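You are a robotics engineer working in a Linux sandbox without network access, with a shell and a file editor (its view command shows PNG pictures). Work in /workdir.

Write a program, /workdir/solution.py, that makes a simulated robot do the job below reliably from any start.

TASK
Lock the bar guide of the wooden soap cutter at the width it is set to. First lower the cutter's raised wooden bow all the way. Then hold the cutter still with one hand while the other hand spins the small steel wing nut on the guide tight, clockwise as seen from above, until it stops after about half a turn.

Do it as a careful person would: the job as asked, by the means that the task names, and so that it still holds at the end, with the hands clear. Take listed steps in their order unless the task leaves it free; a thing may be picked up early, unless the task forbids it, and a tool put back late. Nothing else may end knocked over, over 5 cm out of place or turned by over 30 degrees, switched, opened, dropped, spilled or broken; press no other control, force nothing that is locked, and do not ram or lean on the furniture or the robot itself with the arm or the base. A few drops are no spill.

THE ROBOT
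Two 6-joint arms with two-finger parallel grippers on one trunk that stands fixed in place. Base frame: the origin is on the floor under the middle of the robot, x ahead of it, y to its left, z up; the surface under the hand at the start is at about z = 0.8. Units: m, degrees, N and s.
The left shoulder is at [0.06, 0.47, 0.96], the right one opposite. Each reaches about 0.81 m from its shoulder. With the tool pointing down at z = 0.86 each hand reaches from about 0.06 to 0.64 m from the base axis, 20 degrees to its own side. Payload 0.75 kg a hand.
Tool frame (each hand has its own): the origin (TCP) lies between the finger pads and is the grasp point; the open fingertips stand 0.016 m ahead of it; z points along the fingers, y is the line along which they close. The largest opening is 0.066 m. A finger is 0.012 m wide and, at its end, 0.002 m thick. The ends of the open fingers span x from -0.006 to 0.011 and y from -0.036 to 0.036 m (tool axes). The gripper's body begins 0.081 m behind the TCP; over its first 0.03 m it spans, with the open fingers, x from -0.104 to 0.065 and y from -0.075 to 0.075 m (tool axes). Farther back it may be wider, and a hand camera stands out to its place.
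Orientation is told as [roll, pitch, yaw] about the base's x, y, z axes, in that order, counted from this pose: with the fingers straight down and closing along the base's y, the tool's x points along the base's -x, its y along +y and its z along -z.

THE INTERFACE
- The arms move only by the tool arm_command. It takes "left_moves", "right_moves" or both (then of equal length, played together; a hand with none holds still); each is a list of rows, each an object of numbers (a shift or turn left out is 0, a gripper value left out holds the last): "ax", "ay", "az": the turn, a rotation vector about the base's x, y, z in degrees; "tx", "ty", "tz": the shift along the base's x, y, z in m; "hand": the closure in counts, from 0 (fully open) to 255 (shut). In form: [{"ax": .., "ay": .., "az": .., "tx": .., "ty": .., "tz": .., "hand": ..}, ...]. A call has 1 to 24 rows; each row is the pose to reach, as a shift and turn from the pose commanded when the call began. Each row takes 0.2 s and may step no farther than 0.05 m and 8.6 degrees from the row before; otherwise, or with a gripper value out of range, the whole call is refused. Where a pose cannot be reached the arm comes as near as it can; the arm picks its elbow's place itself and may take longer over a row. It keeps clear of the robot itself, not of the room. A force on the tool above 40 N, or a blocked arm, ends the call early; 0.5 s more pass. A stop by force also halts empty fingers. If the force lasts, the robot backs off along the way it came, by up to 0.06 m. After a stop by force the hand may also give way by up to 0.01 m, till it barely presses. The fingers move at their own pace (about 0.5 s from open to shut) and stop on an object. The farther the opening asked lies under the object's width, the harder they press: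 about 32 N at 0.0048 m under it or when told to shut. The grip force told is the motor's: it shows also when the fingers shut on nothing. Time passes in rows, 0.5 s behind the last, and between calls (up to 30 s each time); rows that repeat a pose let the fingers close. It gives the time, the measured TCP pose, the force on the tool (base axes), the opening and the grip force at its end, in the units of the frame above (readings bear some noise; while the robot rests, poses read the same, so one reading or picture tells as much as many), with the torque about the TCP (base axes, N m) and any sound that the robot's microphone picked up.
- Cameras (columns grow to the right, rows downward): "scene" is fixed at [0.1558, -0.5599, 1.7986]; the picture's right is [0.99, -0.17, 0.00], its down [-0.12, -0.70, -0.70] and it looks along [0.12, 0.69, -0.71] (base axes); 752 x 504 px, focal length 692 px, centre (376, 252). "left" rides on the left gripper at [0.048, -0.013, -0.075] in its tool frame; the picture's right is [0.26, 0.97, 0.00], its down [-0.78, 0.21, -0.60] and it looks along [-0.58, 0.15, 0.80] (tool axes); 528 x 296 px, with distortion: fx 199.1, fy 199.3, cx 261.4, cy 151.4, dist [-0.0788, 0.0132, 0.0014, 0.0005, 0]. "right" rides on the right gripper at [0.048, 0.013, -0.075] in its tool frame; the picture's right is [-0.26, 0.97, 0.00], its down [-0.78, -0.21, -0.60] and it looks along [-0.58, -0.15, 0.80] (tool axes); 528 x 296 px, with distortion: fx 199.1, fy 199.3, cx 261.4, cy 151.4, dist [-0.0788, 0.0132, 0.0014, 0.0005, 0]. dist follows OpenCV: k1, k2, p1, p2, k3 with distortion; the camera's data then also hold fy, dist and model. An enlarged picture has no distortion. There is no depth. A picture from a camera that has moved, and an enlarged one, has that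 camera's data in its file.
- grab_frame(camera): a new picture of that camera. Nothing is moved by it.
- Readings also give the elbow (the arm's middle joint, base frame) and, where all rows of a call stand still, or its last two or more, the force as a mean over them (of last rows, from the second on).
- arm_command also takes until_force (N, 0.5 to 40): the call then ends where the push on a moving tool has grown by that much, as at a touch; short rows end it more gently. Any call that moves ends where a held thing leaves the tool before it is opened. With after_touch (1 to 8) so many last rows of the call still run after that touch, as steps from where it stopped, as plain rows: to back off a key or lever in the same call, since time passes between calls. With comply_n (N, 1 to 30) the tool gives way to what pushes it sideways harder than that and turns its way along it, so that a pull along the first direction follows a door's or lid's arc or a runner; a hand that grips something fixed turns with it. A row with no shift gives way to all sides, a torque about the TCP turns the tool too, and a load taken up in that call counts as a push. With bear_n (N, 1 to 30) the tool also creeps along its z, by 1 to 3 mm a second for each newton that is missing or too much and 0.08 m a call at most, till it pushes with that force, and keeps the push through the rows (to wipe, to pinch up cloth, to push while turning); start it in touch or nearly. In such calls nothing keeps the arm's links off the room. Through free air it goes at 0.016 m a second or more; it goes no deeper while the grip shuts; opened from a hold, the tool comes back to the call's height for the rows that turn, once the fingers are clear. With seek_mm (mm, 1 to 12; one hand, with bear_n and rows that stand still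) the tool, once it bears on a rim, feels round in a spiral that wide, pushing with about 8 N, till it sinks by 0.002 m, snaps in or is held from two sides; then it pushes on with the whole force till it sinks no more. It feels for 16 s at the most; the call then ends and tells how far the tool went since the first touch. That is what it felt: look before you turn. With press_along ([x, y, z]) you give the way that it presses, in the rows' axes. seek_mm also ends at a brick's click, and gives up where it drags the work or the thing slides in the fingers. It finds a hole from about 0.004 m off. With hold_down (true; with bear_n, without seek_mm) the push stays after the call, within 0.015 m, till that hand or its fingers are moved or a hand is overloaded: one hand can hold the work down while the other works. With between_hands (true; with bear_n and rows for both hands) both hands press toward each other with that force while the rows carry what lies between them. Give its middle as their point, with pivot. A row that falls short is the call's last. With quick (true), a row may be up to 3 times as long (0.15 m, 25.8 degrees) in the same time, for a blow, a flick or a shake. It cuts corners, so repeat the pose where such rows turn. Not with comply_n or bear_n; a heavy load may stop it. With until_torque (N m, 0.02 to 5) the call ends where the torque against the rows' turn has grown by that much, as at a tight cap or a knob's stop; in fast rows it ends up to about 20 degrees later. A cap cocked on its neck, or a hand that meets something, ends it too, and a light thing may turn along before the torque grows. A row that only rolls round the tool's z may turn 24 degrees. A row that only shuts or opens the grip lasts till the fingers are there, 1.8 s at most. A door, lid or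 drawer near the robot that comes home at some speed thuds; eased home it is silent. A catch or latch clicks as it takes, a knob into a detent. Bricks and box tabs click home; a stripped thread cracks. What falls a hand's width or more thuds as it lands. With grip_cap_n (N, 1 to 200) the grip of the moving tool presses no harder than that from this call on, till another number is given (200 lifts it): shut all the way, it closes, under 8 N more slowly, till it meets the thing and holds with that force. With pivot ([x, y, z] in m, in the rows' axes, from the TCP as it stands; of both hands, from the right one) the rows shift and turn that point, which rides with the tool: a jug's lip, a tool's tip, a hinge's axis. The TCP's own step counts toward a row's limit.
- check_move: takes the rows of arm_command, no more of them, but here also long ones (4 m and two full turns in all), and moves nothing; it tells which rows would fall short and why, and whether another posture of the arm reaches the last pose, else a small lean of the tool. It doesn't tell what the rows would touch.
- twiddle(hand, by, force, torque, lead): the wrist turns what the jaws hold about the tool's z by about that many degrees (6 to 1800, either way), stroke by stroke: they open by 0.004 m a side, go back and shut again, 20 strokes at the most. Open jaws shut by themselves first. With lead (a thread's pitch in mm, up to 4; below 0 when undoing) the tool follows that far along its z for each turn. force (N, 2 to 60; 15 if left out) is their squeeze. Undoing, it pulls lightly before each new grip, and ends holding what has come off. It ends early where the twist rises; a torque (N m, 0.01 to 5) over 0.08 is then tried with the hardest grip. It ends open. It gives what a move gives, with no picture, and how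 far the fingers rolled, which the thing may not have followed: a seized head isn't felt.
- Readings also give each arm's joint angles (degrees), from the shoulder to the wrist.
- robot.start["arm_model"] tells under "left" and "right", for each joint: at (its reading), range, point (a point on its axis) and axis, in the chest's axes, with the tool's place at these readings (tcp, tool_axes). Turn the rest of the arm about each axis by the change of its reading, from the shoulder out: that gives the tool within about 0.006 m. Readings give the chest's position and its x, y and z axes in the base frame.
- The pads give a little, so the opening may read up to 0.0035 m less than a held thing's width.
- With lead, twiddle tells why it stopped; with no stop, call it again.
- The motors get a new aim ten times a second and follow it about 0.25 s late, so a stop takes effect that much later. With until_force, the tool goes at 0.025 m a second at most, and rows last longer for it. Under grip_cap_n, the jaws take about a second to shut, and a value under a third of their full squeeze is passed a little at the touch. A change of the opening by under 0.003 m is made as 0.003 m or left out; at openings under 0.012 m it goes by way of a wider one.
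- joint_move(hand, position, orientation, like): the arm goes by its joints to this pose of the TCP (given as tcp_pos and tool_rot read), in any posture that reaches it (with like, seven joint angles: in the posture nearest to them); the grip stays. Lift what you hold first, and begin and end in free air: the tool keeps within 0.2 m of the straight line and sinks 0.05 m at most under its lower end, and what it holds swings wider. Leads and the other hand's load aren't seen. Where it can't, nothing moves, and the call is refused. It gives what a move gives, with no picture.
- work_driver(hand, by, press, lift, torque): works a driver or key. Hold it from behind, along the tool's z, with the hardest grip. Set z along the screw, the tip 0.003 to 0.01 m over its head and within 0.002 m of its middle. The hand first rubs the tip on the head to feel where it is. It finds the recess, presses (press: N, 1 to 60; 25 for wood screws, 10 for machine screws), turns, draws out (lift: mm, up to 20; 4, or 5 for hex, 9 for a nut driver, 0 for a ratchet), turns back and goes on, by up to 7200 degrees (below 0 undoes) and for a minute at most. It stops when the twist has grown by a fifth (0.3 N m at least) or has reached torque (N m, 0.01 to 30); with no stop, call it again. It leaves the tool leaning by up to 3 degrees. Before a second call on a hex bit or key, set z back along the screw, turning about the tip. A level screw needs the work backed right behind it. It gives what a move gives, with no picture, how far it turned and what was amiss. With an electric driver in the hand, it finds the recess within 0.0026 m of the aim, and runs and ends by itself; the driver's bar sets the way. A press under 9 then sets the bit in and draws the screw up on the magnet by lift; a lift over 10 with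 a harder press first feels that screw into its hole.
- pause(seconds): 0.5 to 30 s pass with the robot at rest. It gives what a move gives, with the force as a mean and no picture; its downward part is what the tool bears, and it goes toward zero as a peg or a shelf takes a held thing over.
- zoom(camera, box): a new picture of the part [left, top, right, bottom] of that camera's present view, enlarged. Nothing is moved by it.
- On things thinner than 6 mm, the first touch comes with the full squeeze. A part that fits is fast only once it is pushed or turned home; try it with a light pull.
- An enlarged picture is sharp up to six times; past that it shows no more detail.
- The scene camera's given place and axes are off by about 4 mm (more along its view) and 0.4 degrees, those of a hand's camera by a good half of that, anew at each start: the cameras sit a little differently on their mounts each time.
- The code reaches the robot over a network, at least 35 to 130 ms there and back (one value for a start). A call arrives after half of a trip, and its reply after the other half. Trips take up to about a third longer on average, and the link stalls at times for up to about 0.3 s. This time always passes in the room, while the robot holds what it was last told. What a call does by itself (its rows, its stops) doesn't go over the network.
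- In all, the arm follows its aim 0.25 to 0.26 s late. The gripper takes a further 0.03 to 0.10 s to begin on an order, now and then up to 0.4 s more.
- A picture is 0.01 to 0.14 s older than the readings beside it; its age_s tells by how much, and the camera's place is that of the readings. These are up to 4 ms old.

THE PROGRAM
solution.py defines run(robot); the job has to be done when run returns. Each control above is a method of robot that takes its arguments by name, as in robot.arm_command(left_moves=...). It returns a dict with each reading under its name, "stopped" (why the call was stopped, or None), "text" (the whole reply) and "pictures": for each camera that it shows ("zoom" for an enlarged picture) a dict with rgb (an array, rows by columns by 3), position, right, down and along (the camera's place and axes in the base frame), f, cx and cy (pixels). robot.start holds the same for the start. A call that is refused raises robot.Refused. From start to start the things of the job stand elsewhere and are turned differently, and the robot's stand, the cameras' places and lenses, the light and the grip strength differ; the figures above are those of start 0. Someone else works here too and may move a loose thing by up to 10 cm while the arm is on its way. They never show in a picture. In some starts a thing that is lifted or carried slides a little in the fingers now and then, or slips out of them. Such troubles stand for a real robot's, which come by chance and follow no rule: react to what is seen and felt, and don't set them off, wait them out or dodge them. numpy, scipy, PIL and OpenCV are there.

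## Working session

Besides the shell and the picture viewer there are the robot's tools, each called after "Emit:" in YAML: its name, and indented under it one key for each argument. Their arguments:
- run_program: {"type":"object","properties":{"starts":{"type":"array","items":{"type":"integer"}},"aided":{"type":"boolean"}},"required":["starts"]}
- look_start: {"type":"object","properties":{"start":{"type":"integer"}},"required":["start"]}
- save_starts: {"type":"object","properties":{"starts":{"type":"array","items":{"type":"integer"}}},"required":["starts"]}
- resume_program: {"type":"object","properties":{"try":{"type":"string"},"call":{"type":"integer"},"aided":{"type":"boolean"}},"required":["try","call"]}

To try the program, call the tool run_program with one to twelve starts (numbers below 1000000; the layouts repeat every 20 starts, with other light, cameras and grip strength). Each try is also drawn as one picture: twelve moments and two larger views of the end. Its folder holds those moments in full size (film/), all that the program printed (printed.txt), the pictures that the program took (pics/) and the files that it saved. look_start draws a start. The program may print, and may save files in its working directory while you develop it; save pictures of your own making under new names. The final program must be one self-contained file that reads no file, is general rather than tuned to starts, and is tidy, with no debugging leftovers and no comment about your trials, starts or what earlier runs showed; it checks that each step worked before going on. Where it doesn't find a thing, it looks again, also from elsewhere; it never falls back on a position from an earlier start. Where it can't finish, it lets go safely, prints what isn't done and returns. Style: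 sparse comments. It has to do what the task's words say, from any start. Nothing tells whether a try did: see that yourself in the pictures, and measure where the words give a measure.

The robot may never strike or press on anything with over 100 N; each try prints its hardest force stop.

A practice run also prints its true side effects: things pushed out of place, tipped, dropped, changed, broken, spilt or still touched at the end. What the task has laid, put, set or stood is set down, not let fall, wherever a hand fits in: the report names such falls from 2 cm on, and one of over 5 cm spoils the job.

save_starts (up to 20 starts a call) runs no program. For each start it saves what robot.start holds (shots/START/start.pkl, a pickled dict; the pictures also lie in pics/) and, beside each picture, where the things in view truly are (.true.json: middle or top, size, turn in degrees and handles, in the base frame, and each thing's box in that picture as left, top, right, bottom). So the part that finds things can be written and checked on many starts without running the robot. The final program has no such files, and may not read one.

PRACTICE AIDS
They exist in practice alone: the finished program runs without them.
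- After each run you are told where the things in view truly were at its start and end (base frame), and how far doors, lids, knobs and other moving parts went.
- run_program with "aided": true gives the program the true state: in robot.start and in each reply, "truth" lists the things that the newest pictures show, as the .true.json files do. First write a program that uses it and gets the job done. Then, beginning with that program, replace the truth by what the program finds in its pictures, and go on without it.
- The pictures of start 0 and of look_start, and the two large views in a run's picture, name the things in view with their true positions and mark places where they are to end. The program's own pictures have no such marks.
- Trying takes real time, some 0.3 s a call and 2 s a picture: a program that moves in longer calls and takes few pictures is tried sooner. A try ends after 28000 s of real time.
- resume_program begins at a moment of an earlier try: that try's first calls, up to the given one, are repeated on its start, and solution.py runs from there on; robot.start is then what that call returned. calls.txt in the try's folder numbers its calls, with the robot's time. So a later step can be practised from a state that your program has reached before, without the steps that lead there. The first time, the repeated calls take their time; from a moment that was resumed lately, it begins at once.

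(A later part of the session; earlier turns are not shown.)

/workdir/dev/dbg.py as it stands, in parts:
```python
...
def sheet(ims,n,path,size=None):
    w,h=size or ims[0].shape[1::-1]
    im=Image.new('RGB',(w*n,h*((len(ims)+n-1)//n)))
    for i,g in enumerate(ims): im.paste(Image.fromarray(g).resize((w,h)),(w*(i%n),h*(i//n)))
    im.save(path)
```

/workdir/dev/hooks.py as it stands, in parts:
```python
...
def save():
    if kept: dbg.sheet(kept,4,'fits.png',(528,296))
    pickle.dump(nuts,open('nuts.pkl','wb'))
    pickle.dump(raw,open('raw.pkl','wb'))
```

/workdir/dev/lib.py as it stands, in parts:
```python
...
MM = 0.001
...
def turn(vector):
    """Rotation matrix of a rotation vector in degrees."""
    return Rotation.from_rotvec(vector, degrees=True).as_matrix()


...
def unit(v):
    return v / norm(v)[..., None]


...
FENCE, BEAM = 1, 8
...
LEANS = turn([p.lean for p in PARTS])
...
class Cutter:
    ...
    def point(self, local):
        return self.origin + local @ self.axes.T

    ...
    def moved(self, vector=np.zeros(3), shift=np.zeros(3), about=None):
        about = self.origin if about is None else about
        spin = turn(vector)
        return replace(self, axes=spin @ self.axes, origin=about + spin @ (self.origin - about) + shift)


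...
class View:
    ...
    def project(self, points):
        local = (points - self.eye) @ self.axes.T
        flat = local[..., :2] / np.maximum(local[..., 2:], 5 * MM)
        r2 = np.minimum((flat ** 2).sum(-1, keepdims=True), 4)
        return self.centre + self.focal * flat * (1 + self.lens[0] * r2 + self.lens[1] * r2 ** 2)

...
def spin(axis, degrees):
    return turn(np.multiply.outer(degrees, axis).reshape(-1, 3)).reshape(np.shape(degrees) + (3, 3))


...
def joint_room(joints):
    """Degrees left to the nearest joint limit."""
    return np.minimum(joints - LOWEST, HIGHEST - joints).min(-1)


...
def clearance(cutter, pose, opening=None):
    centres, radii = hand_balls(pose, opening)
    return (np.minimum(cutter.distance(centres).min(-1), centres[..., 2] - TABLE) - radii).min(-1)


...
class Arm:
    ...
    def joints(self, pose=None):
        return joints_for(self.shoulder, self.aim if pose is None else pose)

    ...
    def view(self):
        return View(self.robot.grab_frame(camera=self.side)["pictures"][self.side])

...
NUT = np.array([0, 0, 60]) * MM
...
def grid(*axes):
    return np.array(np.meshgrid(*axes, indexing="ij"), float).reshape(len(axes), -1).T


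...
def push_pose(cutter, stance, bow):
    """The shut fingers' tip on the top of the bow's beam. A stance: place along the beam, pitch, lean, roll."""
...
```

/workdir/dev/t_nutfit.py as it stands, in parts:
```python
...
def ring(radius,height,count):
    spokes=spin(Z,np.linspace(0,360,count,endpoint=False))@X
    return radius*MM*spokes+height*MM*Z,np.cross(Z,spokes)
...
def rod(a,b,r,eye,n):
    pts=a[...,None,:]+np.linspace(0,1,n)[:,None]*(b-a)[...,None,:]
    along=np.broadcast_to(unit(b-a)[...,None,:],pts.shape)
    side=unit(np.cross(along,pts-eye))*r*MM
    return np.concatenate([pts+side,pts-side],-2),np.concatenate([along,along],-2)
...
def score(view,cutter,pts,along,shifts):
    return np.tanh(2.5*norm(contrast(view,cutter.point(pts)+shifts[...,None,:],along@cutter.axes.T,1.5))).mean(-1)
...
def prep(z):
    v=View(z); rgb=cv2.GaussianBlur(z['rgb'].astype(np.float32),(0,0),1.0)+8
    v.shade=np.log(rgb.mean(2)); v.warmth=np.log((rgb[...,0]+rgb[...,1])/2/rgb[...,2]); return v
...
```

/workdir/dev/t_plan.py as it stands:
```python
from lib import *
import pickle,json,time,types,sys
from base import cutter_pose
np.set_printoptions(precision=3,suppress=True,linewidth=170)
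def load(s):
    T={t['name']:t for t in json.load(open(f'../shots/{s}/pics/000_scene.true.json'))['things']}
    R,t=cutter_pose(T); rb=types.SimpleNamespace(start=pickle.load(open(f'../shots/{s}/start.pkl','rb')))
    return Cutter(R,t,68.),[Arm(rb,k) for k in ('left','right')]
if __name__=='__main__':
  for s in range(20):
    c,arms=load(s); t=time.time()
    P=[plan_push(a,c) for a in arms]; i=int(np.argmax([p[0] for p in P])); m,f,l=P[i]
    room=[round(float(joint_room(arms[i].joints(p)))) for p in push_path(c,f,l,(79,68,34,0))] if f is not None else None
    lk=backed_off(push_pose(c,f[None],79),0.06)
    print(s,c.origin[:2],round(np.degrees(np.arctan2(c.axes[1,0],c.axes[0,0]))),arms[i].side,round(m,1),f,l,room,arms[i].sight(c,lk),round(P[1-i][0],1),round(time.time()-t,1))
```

View /tmp/n.png

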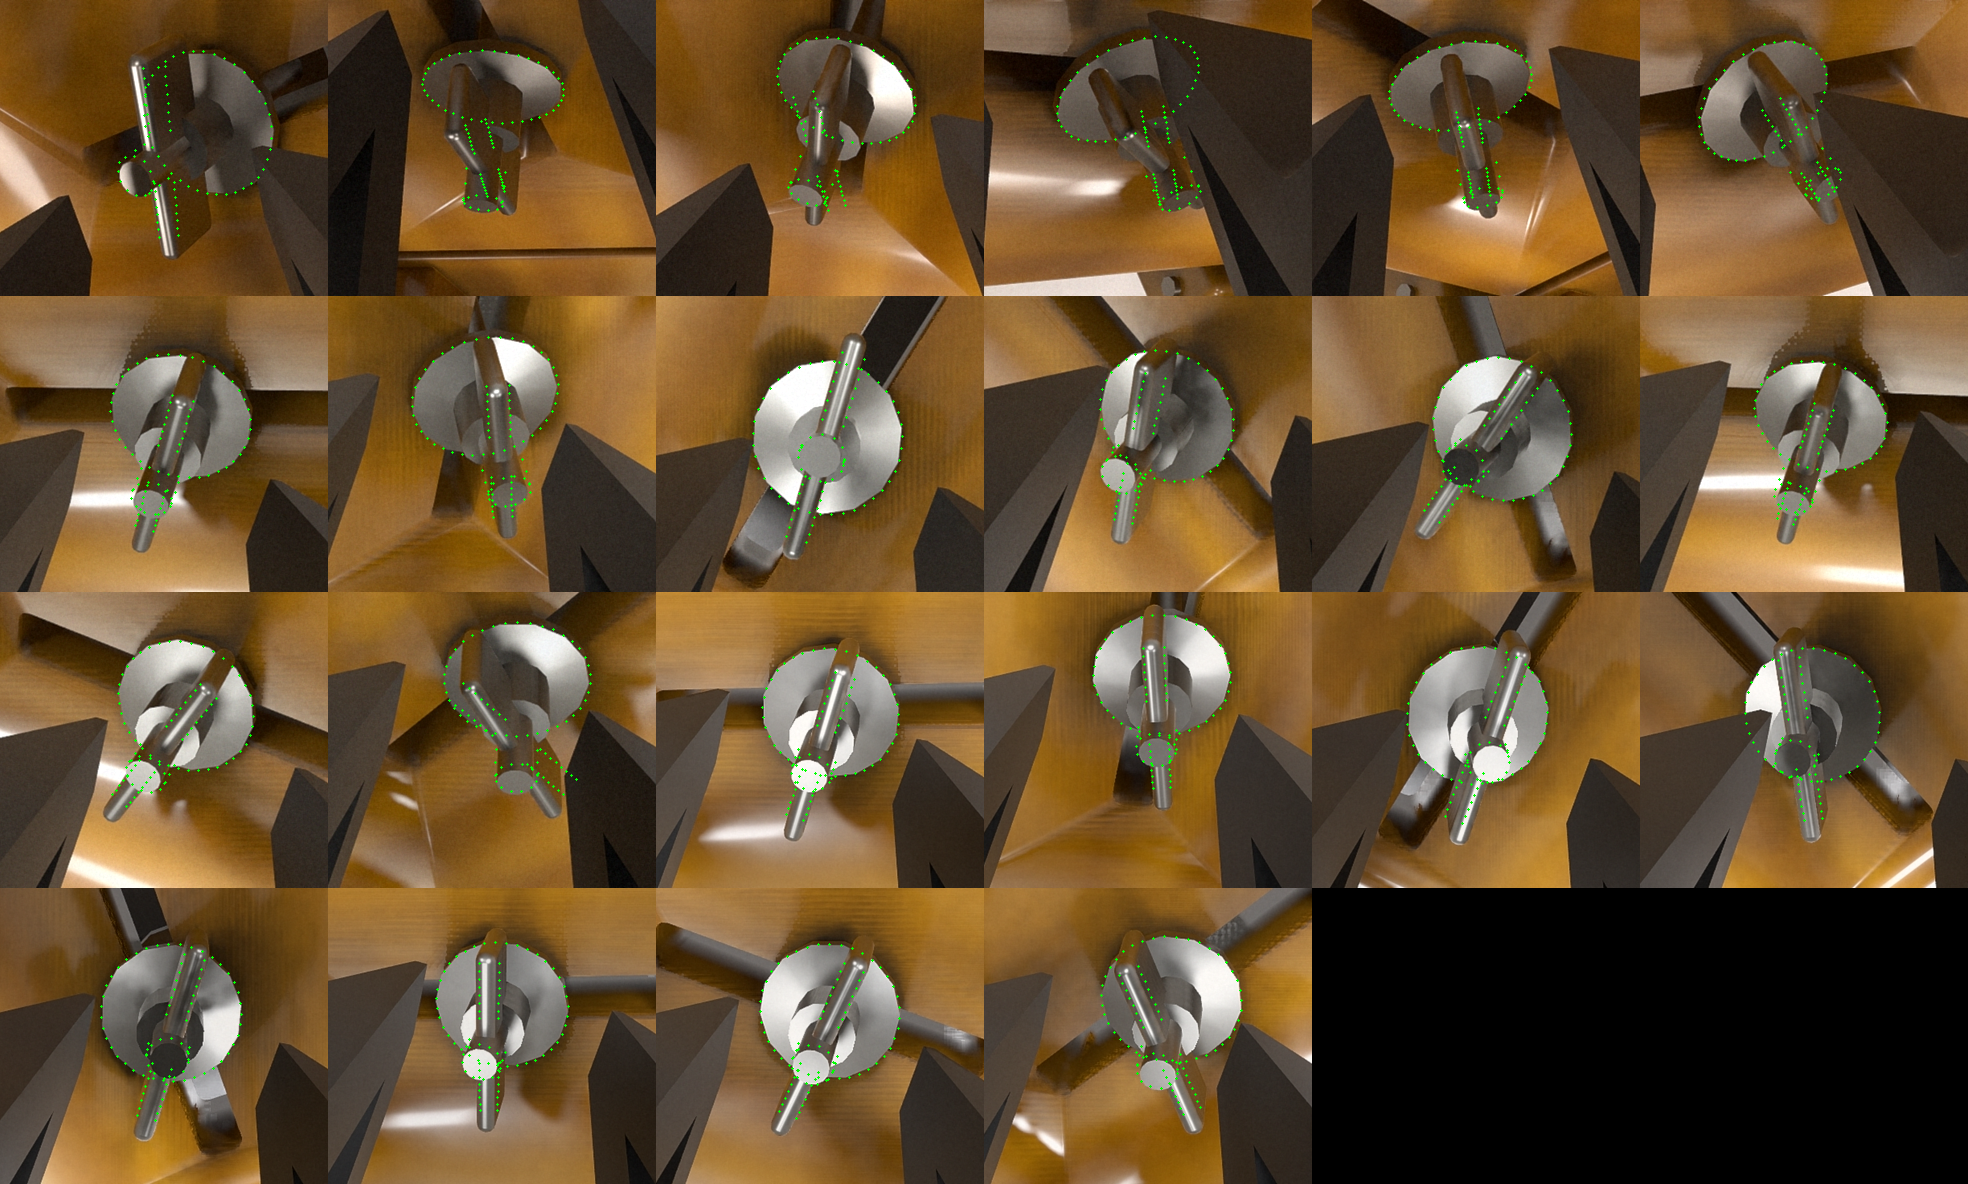

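```bash
cd /workdir/dev; cat > t_nutopt.py <<'EOF'
from t_nutfit import *
from scipy.optimize import minimize
D=[]
for f in ('011_start6','011_start2','011_start13'):
    for pic,z,c,now,pose,op in pickle.load(open(f'../runs/{f}/nuts.pkl','rb')): D.append((prep(z),c,now))
def disc(v,c,r,z,n,R=7):
    pts,al=ring(r,z,n); s=np.zeros(3)
    sight=np.array([v.axes[0],v.axes[1],unit(c.point(NUT)-v.eye)])
    for r_,n_,d,m in ((R,41,6,5),(.4,9,3,13)):
        g=s+grid(np.linspace(-r_,r_,n_),np.linspace(-r_,r_,n_),np.linspace(-d,d,m))*MM@sight
        k=score(v,c,pts,al,g); s=g[k.argmax()]
    return s,k.max()
for r,z in ((11,48.6),(11,47.5),(11.2,47.5)):
    S=np.array([disc(v,c,r,z,40)[0]@c.axes*1000 for v,c,now in D]); 
    T=np.array([disc(v,c,r,z,40)[0]@unit(c.point(NUT)-v.eye)*1000 for v,c,now in D]); print(r,z,S.mean(0),S.std(0),T.mean(),T.std())
C=[c.moved(shift=disc(v,c,11,47.5,40)[0]) for v,c,now in D]
def sc(pts,al,v,c): return score(v,c,pts,al,np.zeros((1,3)))[0]
for name,rs,zs in (('stud',np.arange(2,3.3,.1),np.arange(63,72,.25)),('hub',np.arange(4,6.3,.1),np.arange(52,62,.25))):
    M=np.array([[np.mean([sc(*ring(r,z,16),v,c) for (v,_,_),c in zip(D,C)]) for z in zs] for r in rs]); i,j=np.unravel_index(M.argmax(),M.shape); print(name,rs[i],zs[j],M.max(),M.mean())
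best=[]
for top in np.arange(58,68,.5):
  for r in (0,.8,1,1.2,1.4,1.6):
    for da in (-3,-2,-1,0,1):
      k=[]
      for (v,_,now),c in zip(D,C):
        eye=(v.eye-c.origin)@c.axes; d=turn((70.5+now+da)*Z)@X*MM
        L=[rod(s*4*d+top*MM*Z,s*12*d+top*MM*Z,r,eye,8) for s in (1,-1)]
        k.append(sc(*[np.vstack(x) for x in zip(*L)],v,c))
      best.append((np.mean(k),top,r,da))
print(np.array(sorted(best)[::-1][:10])*[100,1,1,1])
EOF
python t_nutopt.py
```

```text
11 48.6 [ 0.2 -0.8 -0.6] [1.5 1.3 1. ] 0.4569105074768801 1.868515267841989
11 47.5 [ 0.1 -0.7  0.4] [1.7 1.6 1.2] -0.17388726564316506 2.2198300334653642
11.2 47.5 [-0.4 -1.1 -1.4] [1.4 1.8 1.2] 1.9602710892478301 1.9099903680317363
stud 2.6000000000000005 67.5 0.63308984 0.31534392
hub 4.9999999999999964 56.75 0.5042395 0.25295812
[[54.2 63.   1.4  0. ]
 [54.1 63.   1.4 -1. ]
 [53.  63.5  1.   1. ]
 [52.6 62.5  1.4  0. ]
 [52.5 64.   1.   1. ]
 [52.2 63.5  1.4 -1. ]
 [52.1 64.   1.   0. ]
 [52.  62.5  1.4 -1. ]
 [51.8 63.5  1.4  0. ]
 [51.6 63.   1.2  0. ]]
```

```bash
cd /workdir/dev; cat > t_nutfit2.py <<'EOF'
from t_nutfit import *
def cat(L): return [np.concatenate(v,-2) for v in zip(*L)]
def wings2(cutter,view,angles,ends=True,top=63,half=12.8,low=52):
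    eye=(view.eye-cutter.origin)@cutter.axes
    d=spin(Z,angles)@X*MM
    L=[rod(s*4*d+top*MM*Z,s*12.5*d+top*MM*Z,1.4,eye,9) for s in (1,-1)]
    if ends: L+=[rod(s*half*d+low*MM*Z,s*half*d+61*MM*Z,1.4,eye,4) for s in (1,-1)]
    L.append([np.broadcast_to(v,np.shape(angles)+v.shape) for v in ring(2.6,67.5,12)])
    return cat(L)
def fitnut(view,cutter,**kw):
    pts,al=cat([ring(11,47.5,36),ring(5,56.75,8),ring(2.6,67.5,8)]); s=np.zeros(3)
    sight=np.array([view.axes[0],view.axes[1],unit(cutter.point(NUT)-view.eye)])
    for r,n,d,m in ((7,47,4,3),(.3,5,3,7)):
        g=s+grid(np.linspace(-r,r,n),np.linspace(-r,r,n),np.linspace(-d,d,m))*MM@sight
        c=score(view,cutter,pts,al,g); s=g[c.argmax()]
    c1=c.max(); cutter=cutter.moved(shift=s)
    A=np.arange(0,180,2.); w,wa=wings2(cutter,view,A,**kw)
    g=grid(*[np.linspace(-.9,.9,7)]*2,[0])*MM@sight
    C=score(view,cutter,w,wa,g[:,None]); c=C.max(0)
    far=np.abs((A-A[c.argmax()]+90)%180-90)>15
    return cutter.moved(shift=g[C.max(1).argmax()]),s,c1,A[c.argmax()],c.max(),c[far].max()
if __name__=='__main__':
  D=[]
  for f in sys.argv[1:]: D+=pickle.load(open(f'../runs/{f}/nuts.pkl','rb'))
  for kw in (dict(ends=False),dict(),dict(half=13.3),dict(half=12.3)):
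    ims=[];E=[]
    for pic,z,c,now,pose,op in D:
        v=prep(z); t=time.time(); c2,s,c1,a,cw,c3=fitnut(v,c,**kw)
        E.append([(a-(70.5+now)+90)%180-90,100*c1,100*cw,100*(cw-c3)])
        g=z['rgb'].copy()
        for p in wings2(c2,v,np.array(a),**kw)[0]:
            u=v.project(c2.point(p))+.5; cv2.circle(g,(int(u[0]),int(u[1])),1,(0,255,0),-1)
        ims.append(g[:,100:428])
    print(kw,time.time()-t); print(np.array(E).T.round().astype(int))
    if not kw: dbg.sheet(ims,6,'/tmp/n.png')
EOF
python t_nutfit2.py 011_start6 011_start2 011_start13
```

```text
{'ends': False} 0.17254948616027832
[[  0   0   2   0   0  -1  -2  -2   0  -1  -1   0  -4   4   0  -3 -15   0   0  -1   1   0]
 [ 64  74  85  57  76  69  77  76  73  75  74  72  80  74  82  73  77  61  75  81  79  75]
 [ 78  71  66  53  55  50  53  60  61  68  63  54  55  64  59  74  54  58  70  74  64  70]
 [ 19  20  13   9   8  14   6   9  29  24  19   8   6  17   8  23   1  20  24  24  16  20]]
{} 0.21015238761901855
[[  0   0   0   0   0  -1  -2  -2   0  -1  -1   0   0   4   0  -3 -13   0   0  -1   1   0]
 [ 64  74  85  57  76  69  77  76  73  75  74  72  80  74  82  73  77  61  75  81  79  75]
 [ 69  66  63  52  54  51  54  60  59  60  63  57  57  61  58  69  55  53  67  69  60  65]
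 [ 16  19  13  11  10  17  13  15  22  20  20  14  15  19  16  21   5  17  24  20  13  18]]
{'half': 13.3} 0.1998434066772461
[[  0   0   0   0   0  -1  -2   0   0  -1  -1   0   0   4   0  -3 -13   0   0  -1   1   0]
 [ 64  74  85  57  76  69  77  76  73  75  74  72  80  74  82  73  77  61  75  81  79  75]
 [ 70  64  65  53  54  53  55  58  59  62  62  57  58  59  60  68  54  55  67  72  60  65]
 [ 18  17  15  11   7  19  15  14  25  22  21  15  16  17  18  20   3  19  23  28  16  19]]
{'half': 12.3} 0.20119142532348633
[[  0   0   0   0   0  -1  -2  -2   0  -1  -1   0   0   4   0  -3 -13   0   0  -1   1   0]
 [ 64  74  85  57  76  69  77  76  73  75  74  72  80  74  82  73  77  61  75  81  79  75]
 [ 67  65  63  52  54  49  54  61  60  60  63  56  57  61  59  68  54  54  67  68  60  64]
 [ 14  19  11   9  10  15  12  16  23  18  21  14  14  16  14  20   5  17  23  21  15  17]]
```

View /tmp/n.png

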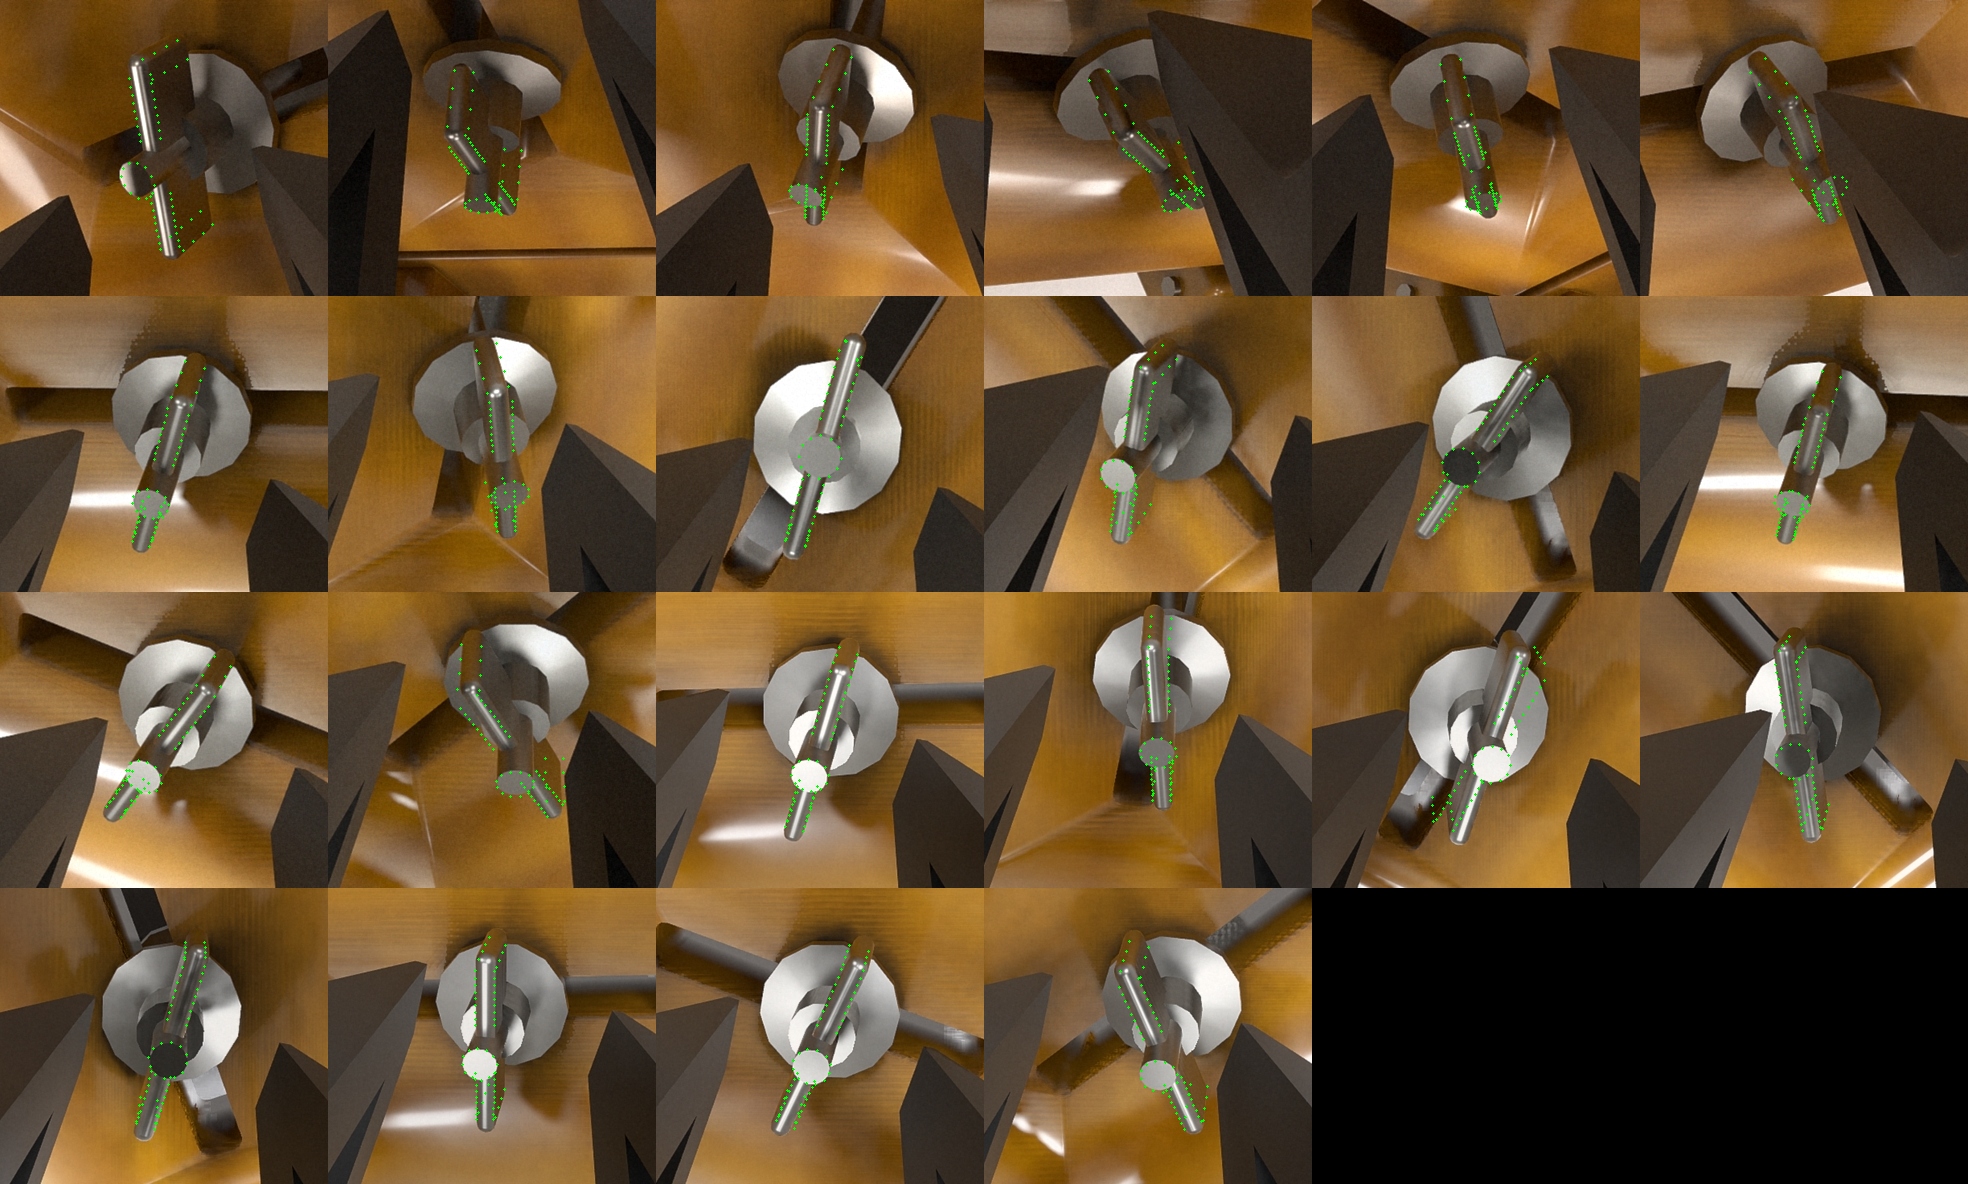

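```bash
cd /workdir/dev; cat > t4.py <<'EOF'
from t_plan import *
c,arms=load(4)
for arm in arms:
  for along in (-0.085,-0.065,-0.055,-0.035,-0.015,0.01):
    st=grid((along,), range(-80, 81, 10), range(-80, 81, 10), range(-180, 180, 30))
    out=[]
    for bow in (85,79,74,68,50,30,0):
        p=push_pose(c,st,bow); room=joint_room(arm.joints(p)); gap=clearance(replace(c,bow=min(bow,68)),p)
        face = c.axes @ turn(-bow * X) @ LEANS[BEAM]
        across, _, outward = np.moveaxis(p.axes[..., 2] @ face, -1, 0)
        skew = np.degrees(np.arctan2(np.maximum(outward + 0.26, 0), np.abs(across)))
        ok=(gap>0.03)&((clearance(c,p,0)>0.015)|(bow<79))
        m=np.where(ok,np.minimum(room,22)-.15*skew,-99); i=m.argmax(); out.append('%d:%4.0f sk%3.0f %s'%(bow,room[i],skew[i],st[i,1:].astype(int)))
    print(arm.side,along,' | '.join(out))
EOF
python t4.py; python t_plan.py
```

```text
left -0.085 85: -19 sk 39 [ 70 -60  90] | 79: -15 sk 30 [ 70 -70 -30] | 74:   8 sk 36 [  70  -60 -120] | 68:  12 sk 30 [ 80 -70 -30] | 50:  22 sk 14 [  40  -70 -180] | 30:  24 sk  0 [ -20  -70 -180] | 0:  25 sk  0 [ -50  -60 -180]
left -0.065 85: -30 sk  0 [ -80  -70 -180] | 79: -19 sk 31 [ 80 -70 150] | 74:   8 sk 36 [ 70 -60 -60] | 68:  10 sk 32 [  60  -60 -120] | 50:  20 sk 14 [ 40 -70 -90] | 30:  22 sk  0 [ -10  -70 -180] | 0:  25 sk  0 [ -40  -60 -180]
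left -0.055 85: -30 sk  0 [ -80  -70 -180] | 79: -30 sk  0 [ -80  -70 -180] | 74:   8 sk 39 [ 80 -60  30] | 68:  10 sk 32 [ 60 -60 -60] | 50:  21 sk 17 [  50  -70 -180] | 30:  24 sk  0 [   0  -70 -180] | 0:  23 sk  0 [ -40  -60 -180]
left -0.035 85: -30 sk  0 [ -80  -70 -180] | 79: -30 sk  0 [ -80  -70 -180] | 74:   4 sk 36 [ 70 -60  30] | 68:   8 sk 32 [ 60 -60 -60] | 50:  20 sk 20 [  60  -70 -180] | 30:  23 sk  0 [  10  -70 -180] | 0:  26 sk  0 [-30 -70 -60]
left -0.015 85: -30 sk  0 [ -80  -70 -180] | 79: -30 sk  0 [ -80  -70 -180] | 74:  -5 sk 34 [ 60 -60  30] | 68:   7 sk 35 [ 70 -60 120] | 50:  17 sk 20 [ 60 -70 -60] | 30:  23 sk  1 [  20  -70 -120] | 0:  22 sk  0 [-30 -70 -30]
left 0.01 85: -30 sk  0 [-80 -70 -30] | 79: -30 sk  5 [ -80  -80 -180] | 74: -30 sk  0 [ -80  -70 -180] | 68:  -9 sk 30 [ 80 -70  90] | 50:  12 sk 19 [ 50 -60   0] | 30:  21 sk  7 [ 40 -70   0] | 0:  23 sk  0 [-10 -70   0]
right -0.085 85:  15 sk 32 [  80   70 -150] | 79:  18 sk 30 [  70   70 -150] | 74:  21 sk 27 [ 60  70 -30] | 68:  23 sk 20 [  60   80 -120] | 50:  23 sk  0 [-10  70 -30] | 30:  28 sk  0 [ -60   70 -180] | 0:  26 sk  0 [ -60   50 -180]
right -0.065 85:  14 sk 32 [  80   70 -150] | 79:  17 sk 30 [70 70 60] | 74:  21 sk 27 [ 60  70 -90] | 68:  22 sk 23 [ 50  70 -30] | 50:  22 sk  0 [ 10  60 -30] | 30:  25 sk  0 [ -60   70 -180] | 0:  23 sk  0 [ -60   50 -180]
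right -0.055 85:  13 sk 32 [  80   70 -150] | 79:  16 sk 30 [70 70 60] | 74:  20 sk 27 [  60   70 -120] | 68:  22 sk 23 [ 50  70 -90] | 50:  22 sk  0 [ 20  50 -30] | 30:  23 sk  0 [ -60   70 -180] | 0:  22 sk  0 [-60  50 -90]
right -0.035 85:  10 sk 30 [  70   70 -150] | 79:   7 sk 26 [50 70 60] | 74:  18 sk 27 [ 60  70 150] | 68:  21 sk 23 [  50   70 -120] | 50:  23 sk  3 [  20   60 -180] | 30:  22 sk  0 [ -40   70 -180] | 0:  23 sk  0 [-50  50 -90]
right -0.015 85:   3 sk 29 [60 70 60] | 79: -30 sk  0 [ -80    0 -180] | 74:  15 sk 27 [ 60  70 150] | 68:  18 sk 25 [ 60  70 150] | 50:  23 sk  7 [  20   70 -150] | 30:  22 sk  0 [-30  70 -30] | 0:  23 sk  0 [ -50   60 -180]
right 0.01 85: -30 sk  0 [ -80   70 -150] | 79: -30 sk  5 [ -80  -80 -180] | 74:  13 sk 30 [ 50  60 150] | 68:  15 sk 23 [  40   60 -150] | 50:  22 sk 14 [  40   70 -180] | 30:  22 sk  0 [-10  70 -30] | 0:  22 sk  0 [ -40   60 -180]
0 [0.369 0.06 ] -89 left 55.7 [ -0.035   0.    -50.    150.   ] [ -0.055   0.    -50.    150.   ] [26, 34, 36, 22] [0.675] -inf 1.6
1 [0.46  0.083] 85 right 55.2 [ -0.035 -40.    -20.    120.   ] [ -0.055 -40.    -20.    120.   ] [31, 33, 29, 22] [0.713] 54.4 1.6
2 [0.511 0.089] 89 left 49.4 [ -0.015 -10.     30.    -60.   ] [ -0.035 -30.     60.    -60.   ] [25, 30, 20, 20] [0.838] 47.5 1.6
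3 [0.373 0.092] -90 left 55.7 [ -0.035   0.    -50.    150.   ] [ -0.055   0.    -50.    150.   ] [26, 34, 41, 27] [0.688] -inf 1.7Traceback (most recent call last):
  File "/workdir/dev/t_plan.py", line 14, in <module>
    lk=backed_off(push_pose(c,f[None],79),0.06)
                              ~^^^^^^
TypeError: 'NoneType' object is not subscriptable
```

```bash
cd /workdir/runs; grep -H "bow plan" */printed.txt; cat 009_start4/printed.txt | head -50; cd ../dev; python - <<'EOF'
from PIL import Image
im=Image.new('RGB',(5*400,4*268))
for s in range(20): im.paste(Image.open(f'../shots/{s}/pics/000_scene.png').resize((400,268)),(400*(s%5),268*(s//5)))
im.save('/tmp/m.png')
EOF
```

```text
008_start0/printed.txt:bow plan left 18.96 [ -0.04 -90.    30.     0.     0.     0.  ]
008_start9/printed.txt:bow plan right 15.384899721498078 [  0.01  90.   -45.     0.   -30.     0.  ]
009_start0/printed.txt:bow plan left 56.47925801771718 [ -0.04   0.   -50.   150.  ] [ -0.07   0.   -40.   150.  ]
009_start4/printed.txt:bow plan right 34.537419238833046 [-0.04 50.   60.   60.  ] [-0.07 20.   20.   60.  ]
009_start9/printed.txt:bow plan right 56.7 [  -0.04  -20.    -30.   -120.  ] [  -0.07  -20.    -30.   -120.  ]
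010_start7/printed.txt:bow plan left 52.94834811451415 [ -0.04  10.   -60.   150.  ] [ -0.06   0.   -30.   150.  ]
011_start13/printed.txt:bow plan left 56.7 [  -0.04    0.      0.   -120.  ] [  -0.06    0.      0.   -120.  ]
011_start2/printed.txt:bow plan left 48.859548153034844 [ -0.02 -10.    30.   -30.  ] [ -0.04 -30.    60.     0.  ]
011_start4/printed.txt:bow plan left -inf None None
011_start6/printed.txt:bow plan left 55.7 [  -0.04    0.    -50.   -150.  ] [  -0.06    0.    -50.   -150.  ]
  [0] scene o [ 453.51 -112.89  795.95] rot [ -0.23  -0.56 -92.84] bow 68.2 s 0.77 n 402
bow plan right 34.537419238833046 [-0.04 50.   60.   60.  ] [-0.07 20.   20.   60.  ]
  [1] scene o [ 453.77 -112.96  796.  ] rot [ -0.15  -0.61 -92.81] bow 68.2 s 0.73 n 330
  [2] right o [ 458.39 -106.08  810.32] rot [  1.12  -0.61 -92.33] bow 71.6 s 0.68 n 73
anchor shift [ 1.7   5.48 16.62]
arc 0 [ 0.54  0.56 -1.85]
arc t 19.4 f [-18.9 -12.1  -0.5] tq [0.05 0.14 0.33] w 0.0 g 21.8  cutter b 68.0  wooden s -93.0 [0.454, 0.048, 0.858] 
arc 79 [-0.74  0.51  0.36]
arc t 20.4 f [-14.8  -9.6   1.9] tq [-0.13  0.09  0.24] w 0.0 g 21.5  cutter b 68.0  wooden s -93.0 [0.454, 0.048, 0.858] 
arc 72 [  2.64   8.52 -21.62]
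arc t 21.8 f [24.1  9.3 -1.5] tq [-0.04  0.24  0.41] w 0.0 g 21.2  cutter b 63.7  wooden s -93.0 [0.454, 0.048, 0.858] 
arc 64 [-5.22 -3.09  0.08]
arc t 23.5 f [19.9 10.4 -3. ] tq [0.03 0.22 0.41] w 0.0 g 21.1  cutter b 56.0  wooden s -92.0 [0.454, 0.048, 0.858] 
arc 56 [-1.37 -0.3   2.55]
arc t 24.6 f [18.7 10.4 -0.9] tq [-0.03  0.19  0.29] w 0.0 g 21.3  cutter b 52.4  wooden s -92.0 [0.454, 0.048, 0.858] wing nut 180.0  
arc 49 [0.54 1.01 1.7 ]
arc t 26.0 f [17.5 11.4  0. ] tq [-0.06  0.14  0.12] w 0.0 g 21.3  cutter b 46.8  wooden s -92.0 [0.454, 0.048, 0.858] wing nut 180.0  
arc 41 [ 0.06 -0.17  2.38]
arc t 27.4 f [16.4 12.4  0.4] tq [ 0.19 -0.25 -0.16] w 0.0 g 21.7  cutter b 41.0  wooden s -92.0 [0.454, 0.048, 0.858] wing nut 180.0  
arc 33 [-0.38 -1.25  1.6 ]
arc t 28.8 f [12.7 11.2 -0.1] tq [ 0.22 -0.13 -0.06] w 0.0 g 21.4  cutter b 35.1  wooden s -92.0 [0.454, 0.048, 0.858] wing nut 180.0  
arc 26 [ 0.82 -0.39  0.59]
arc t 30.1 f [11.5 10.7 -0.8] tq [ 0.28 -0.17  0.01] w 0.0 g 21.2  cutter b 29.4  wooden s -92.0 [0.454, 0.048, 0.858] wing nut 180.0  
arc 18 [-0.24  0.02  1.5 ]
arc t 31.5 f [13.2 14.5  1.1] tq [ 0.31 -0.2   0.03] w 0.0 g 21.4  cutter b 23.4  wooden s -92.0 [0.454, 0.048, 0.858] wing nut 180.0  
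arc 11 [ 0.07 -2.43  5.75]
arc t 32.9 f [ 8.5  9.6 -0.6] tq [ 0.28 -0.11  0.05] w 0.0 g 20.9  cutter b 18.2  wooden s -92.0 [0.454, 0.048, 0.858] wing nut 180.0  
arc 3 [ 2.52 -1.75 13.13]
arc t 34.3 f [-5.5 -8.8 -1.1] tq [ 0.35 -0.1   0.1 ] w 0.0 g 21.5  cutter b 12.9  wooden s -92.0 [0.454, 0.048, 0.858] wing nut 180.0  
press [ 1.53  5.17 18.99] [1.3 1.7 7.5]
press [ 0.65  3.9  14.61] [1.3 2.5 7. ]
press [ 0.29  2.36 10.62] [1.5 3.  8.8]
press [-0.42  1.91  7.03] [-0.3  3.3  8.1]
press [-1.02  1.26  2.34] [-1.4  3.7  8.4]
press [-1.78 -0.51 -2.95] [0.6 4.8 9.1]
press [-2.44  0.04 -6.25] [-1.8  4.5  9.2]
press [ -3.24  -0.72 -11.24] [-2.2  5.   9.8]
press [ -3.75  -1.47 -16.33] [-2.8  4.   9.5]
press [ -4.06  -1.7  -18.72] [-1.8  5.1 12.1]
press [ -5.13  -0.55 -19.52] [ 0.7  8.7 15.9]
press [ -5.75  -0.19 -20.12] [-0.2  8.4 17.8]
pressed t 46.7 f [-0.2  8.4 17.8] tq [-0.29  0.18 -0.07] w 0.0 g 21.6  cutter b -0.0  wooden s -92.0 [0.454, 0.048, 0.858] wing nut 180.0  
  [16] scene o [ 455.6  -114.14  796.01] rot [ -0.4   -0.45 -91.71] bow 0.1 s 0.74 n 345
  [17] scene o [ 455.58 -114.37  796.41] rot [ -0.41  -0.46 -91.74] bow 0.1 s 0.73 n 367
```

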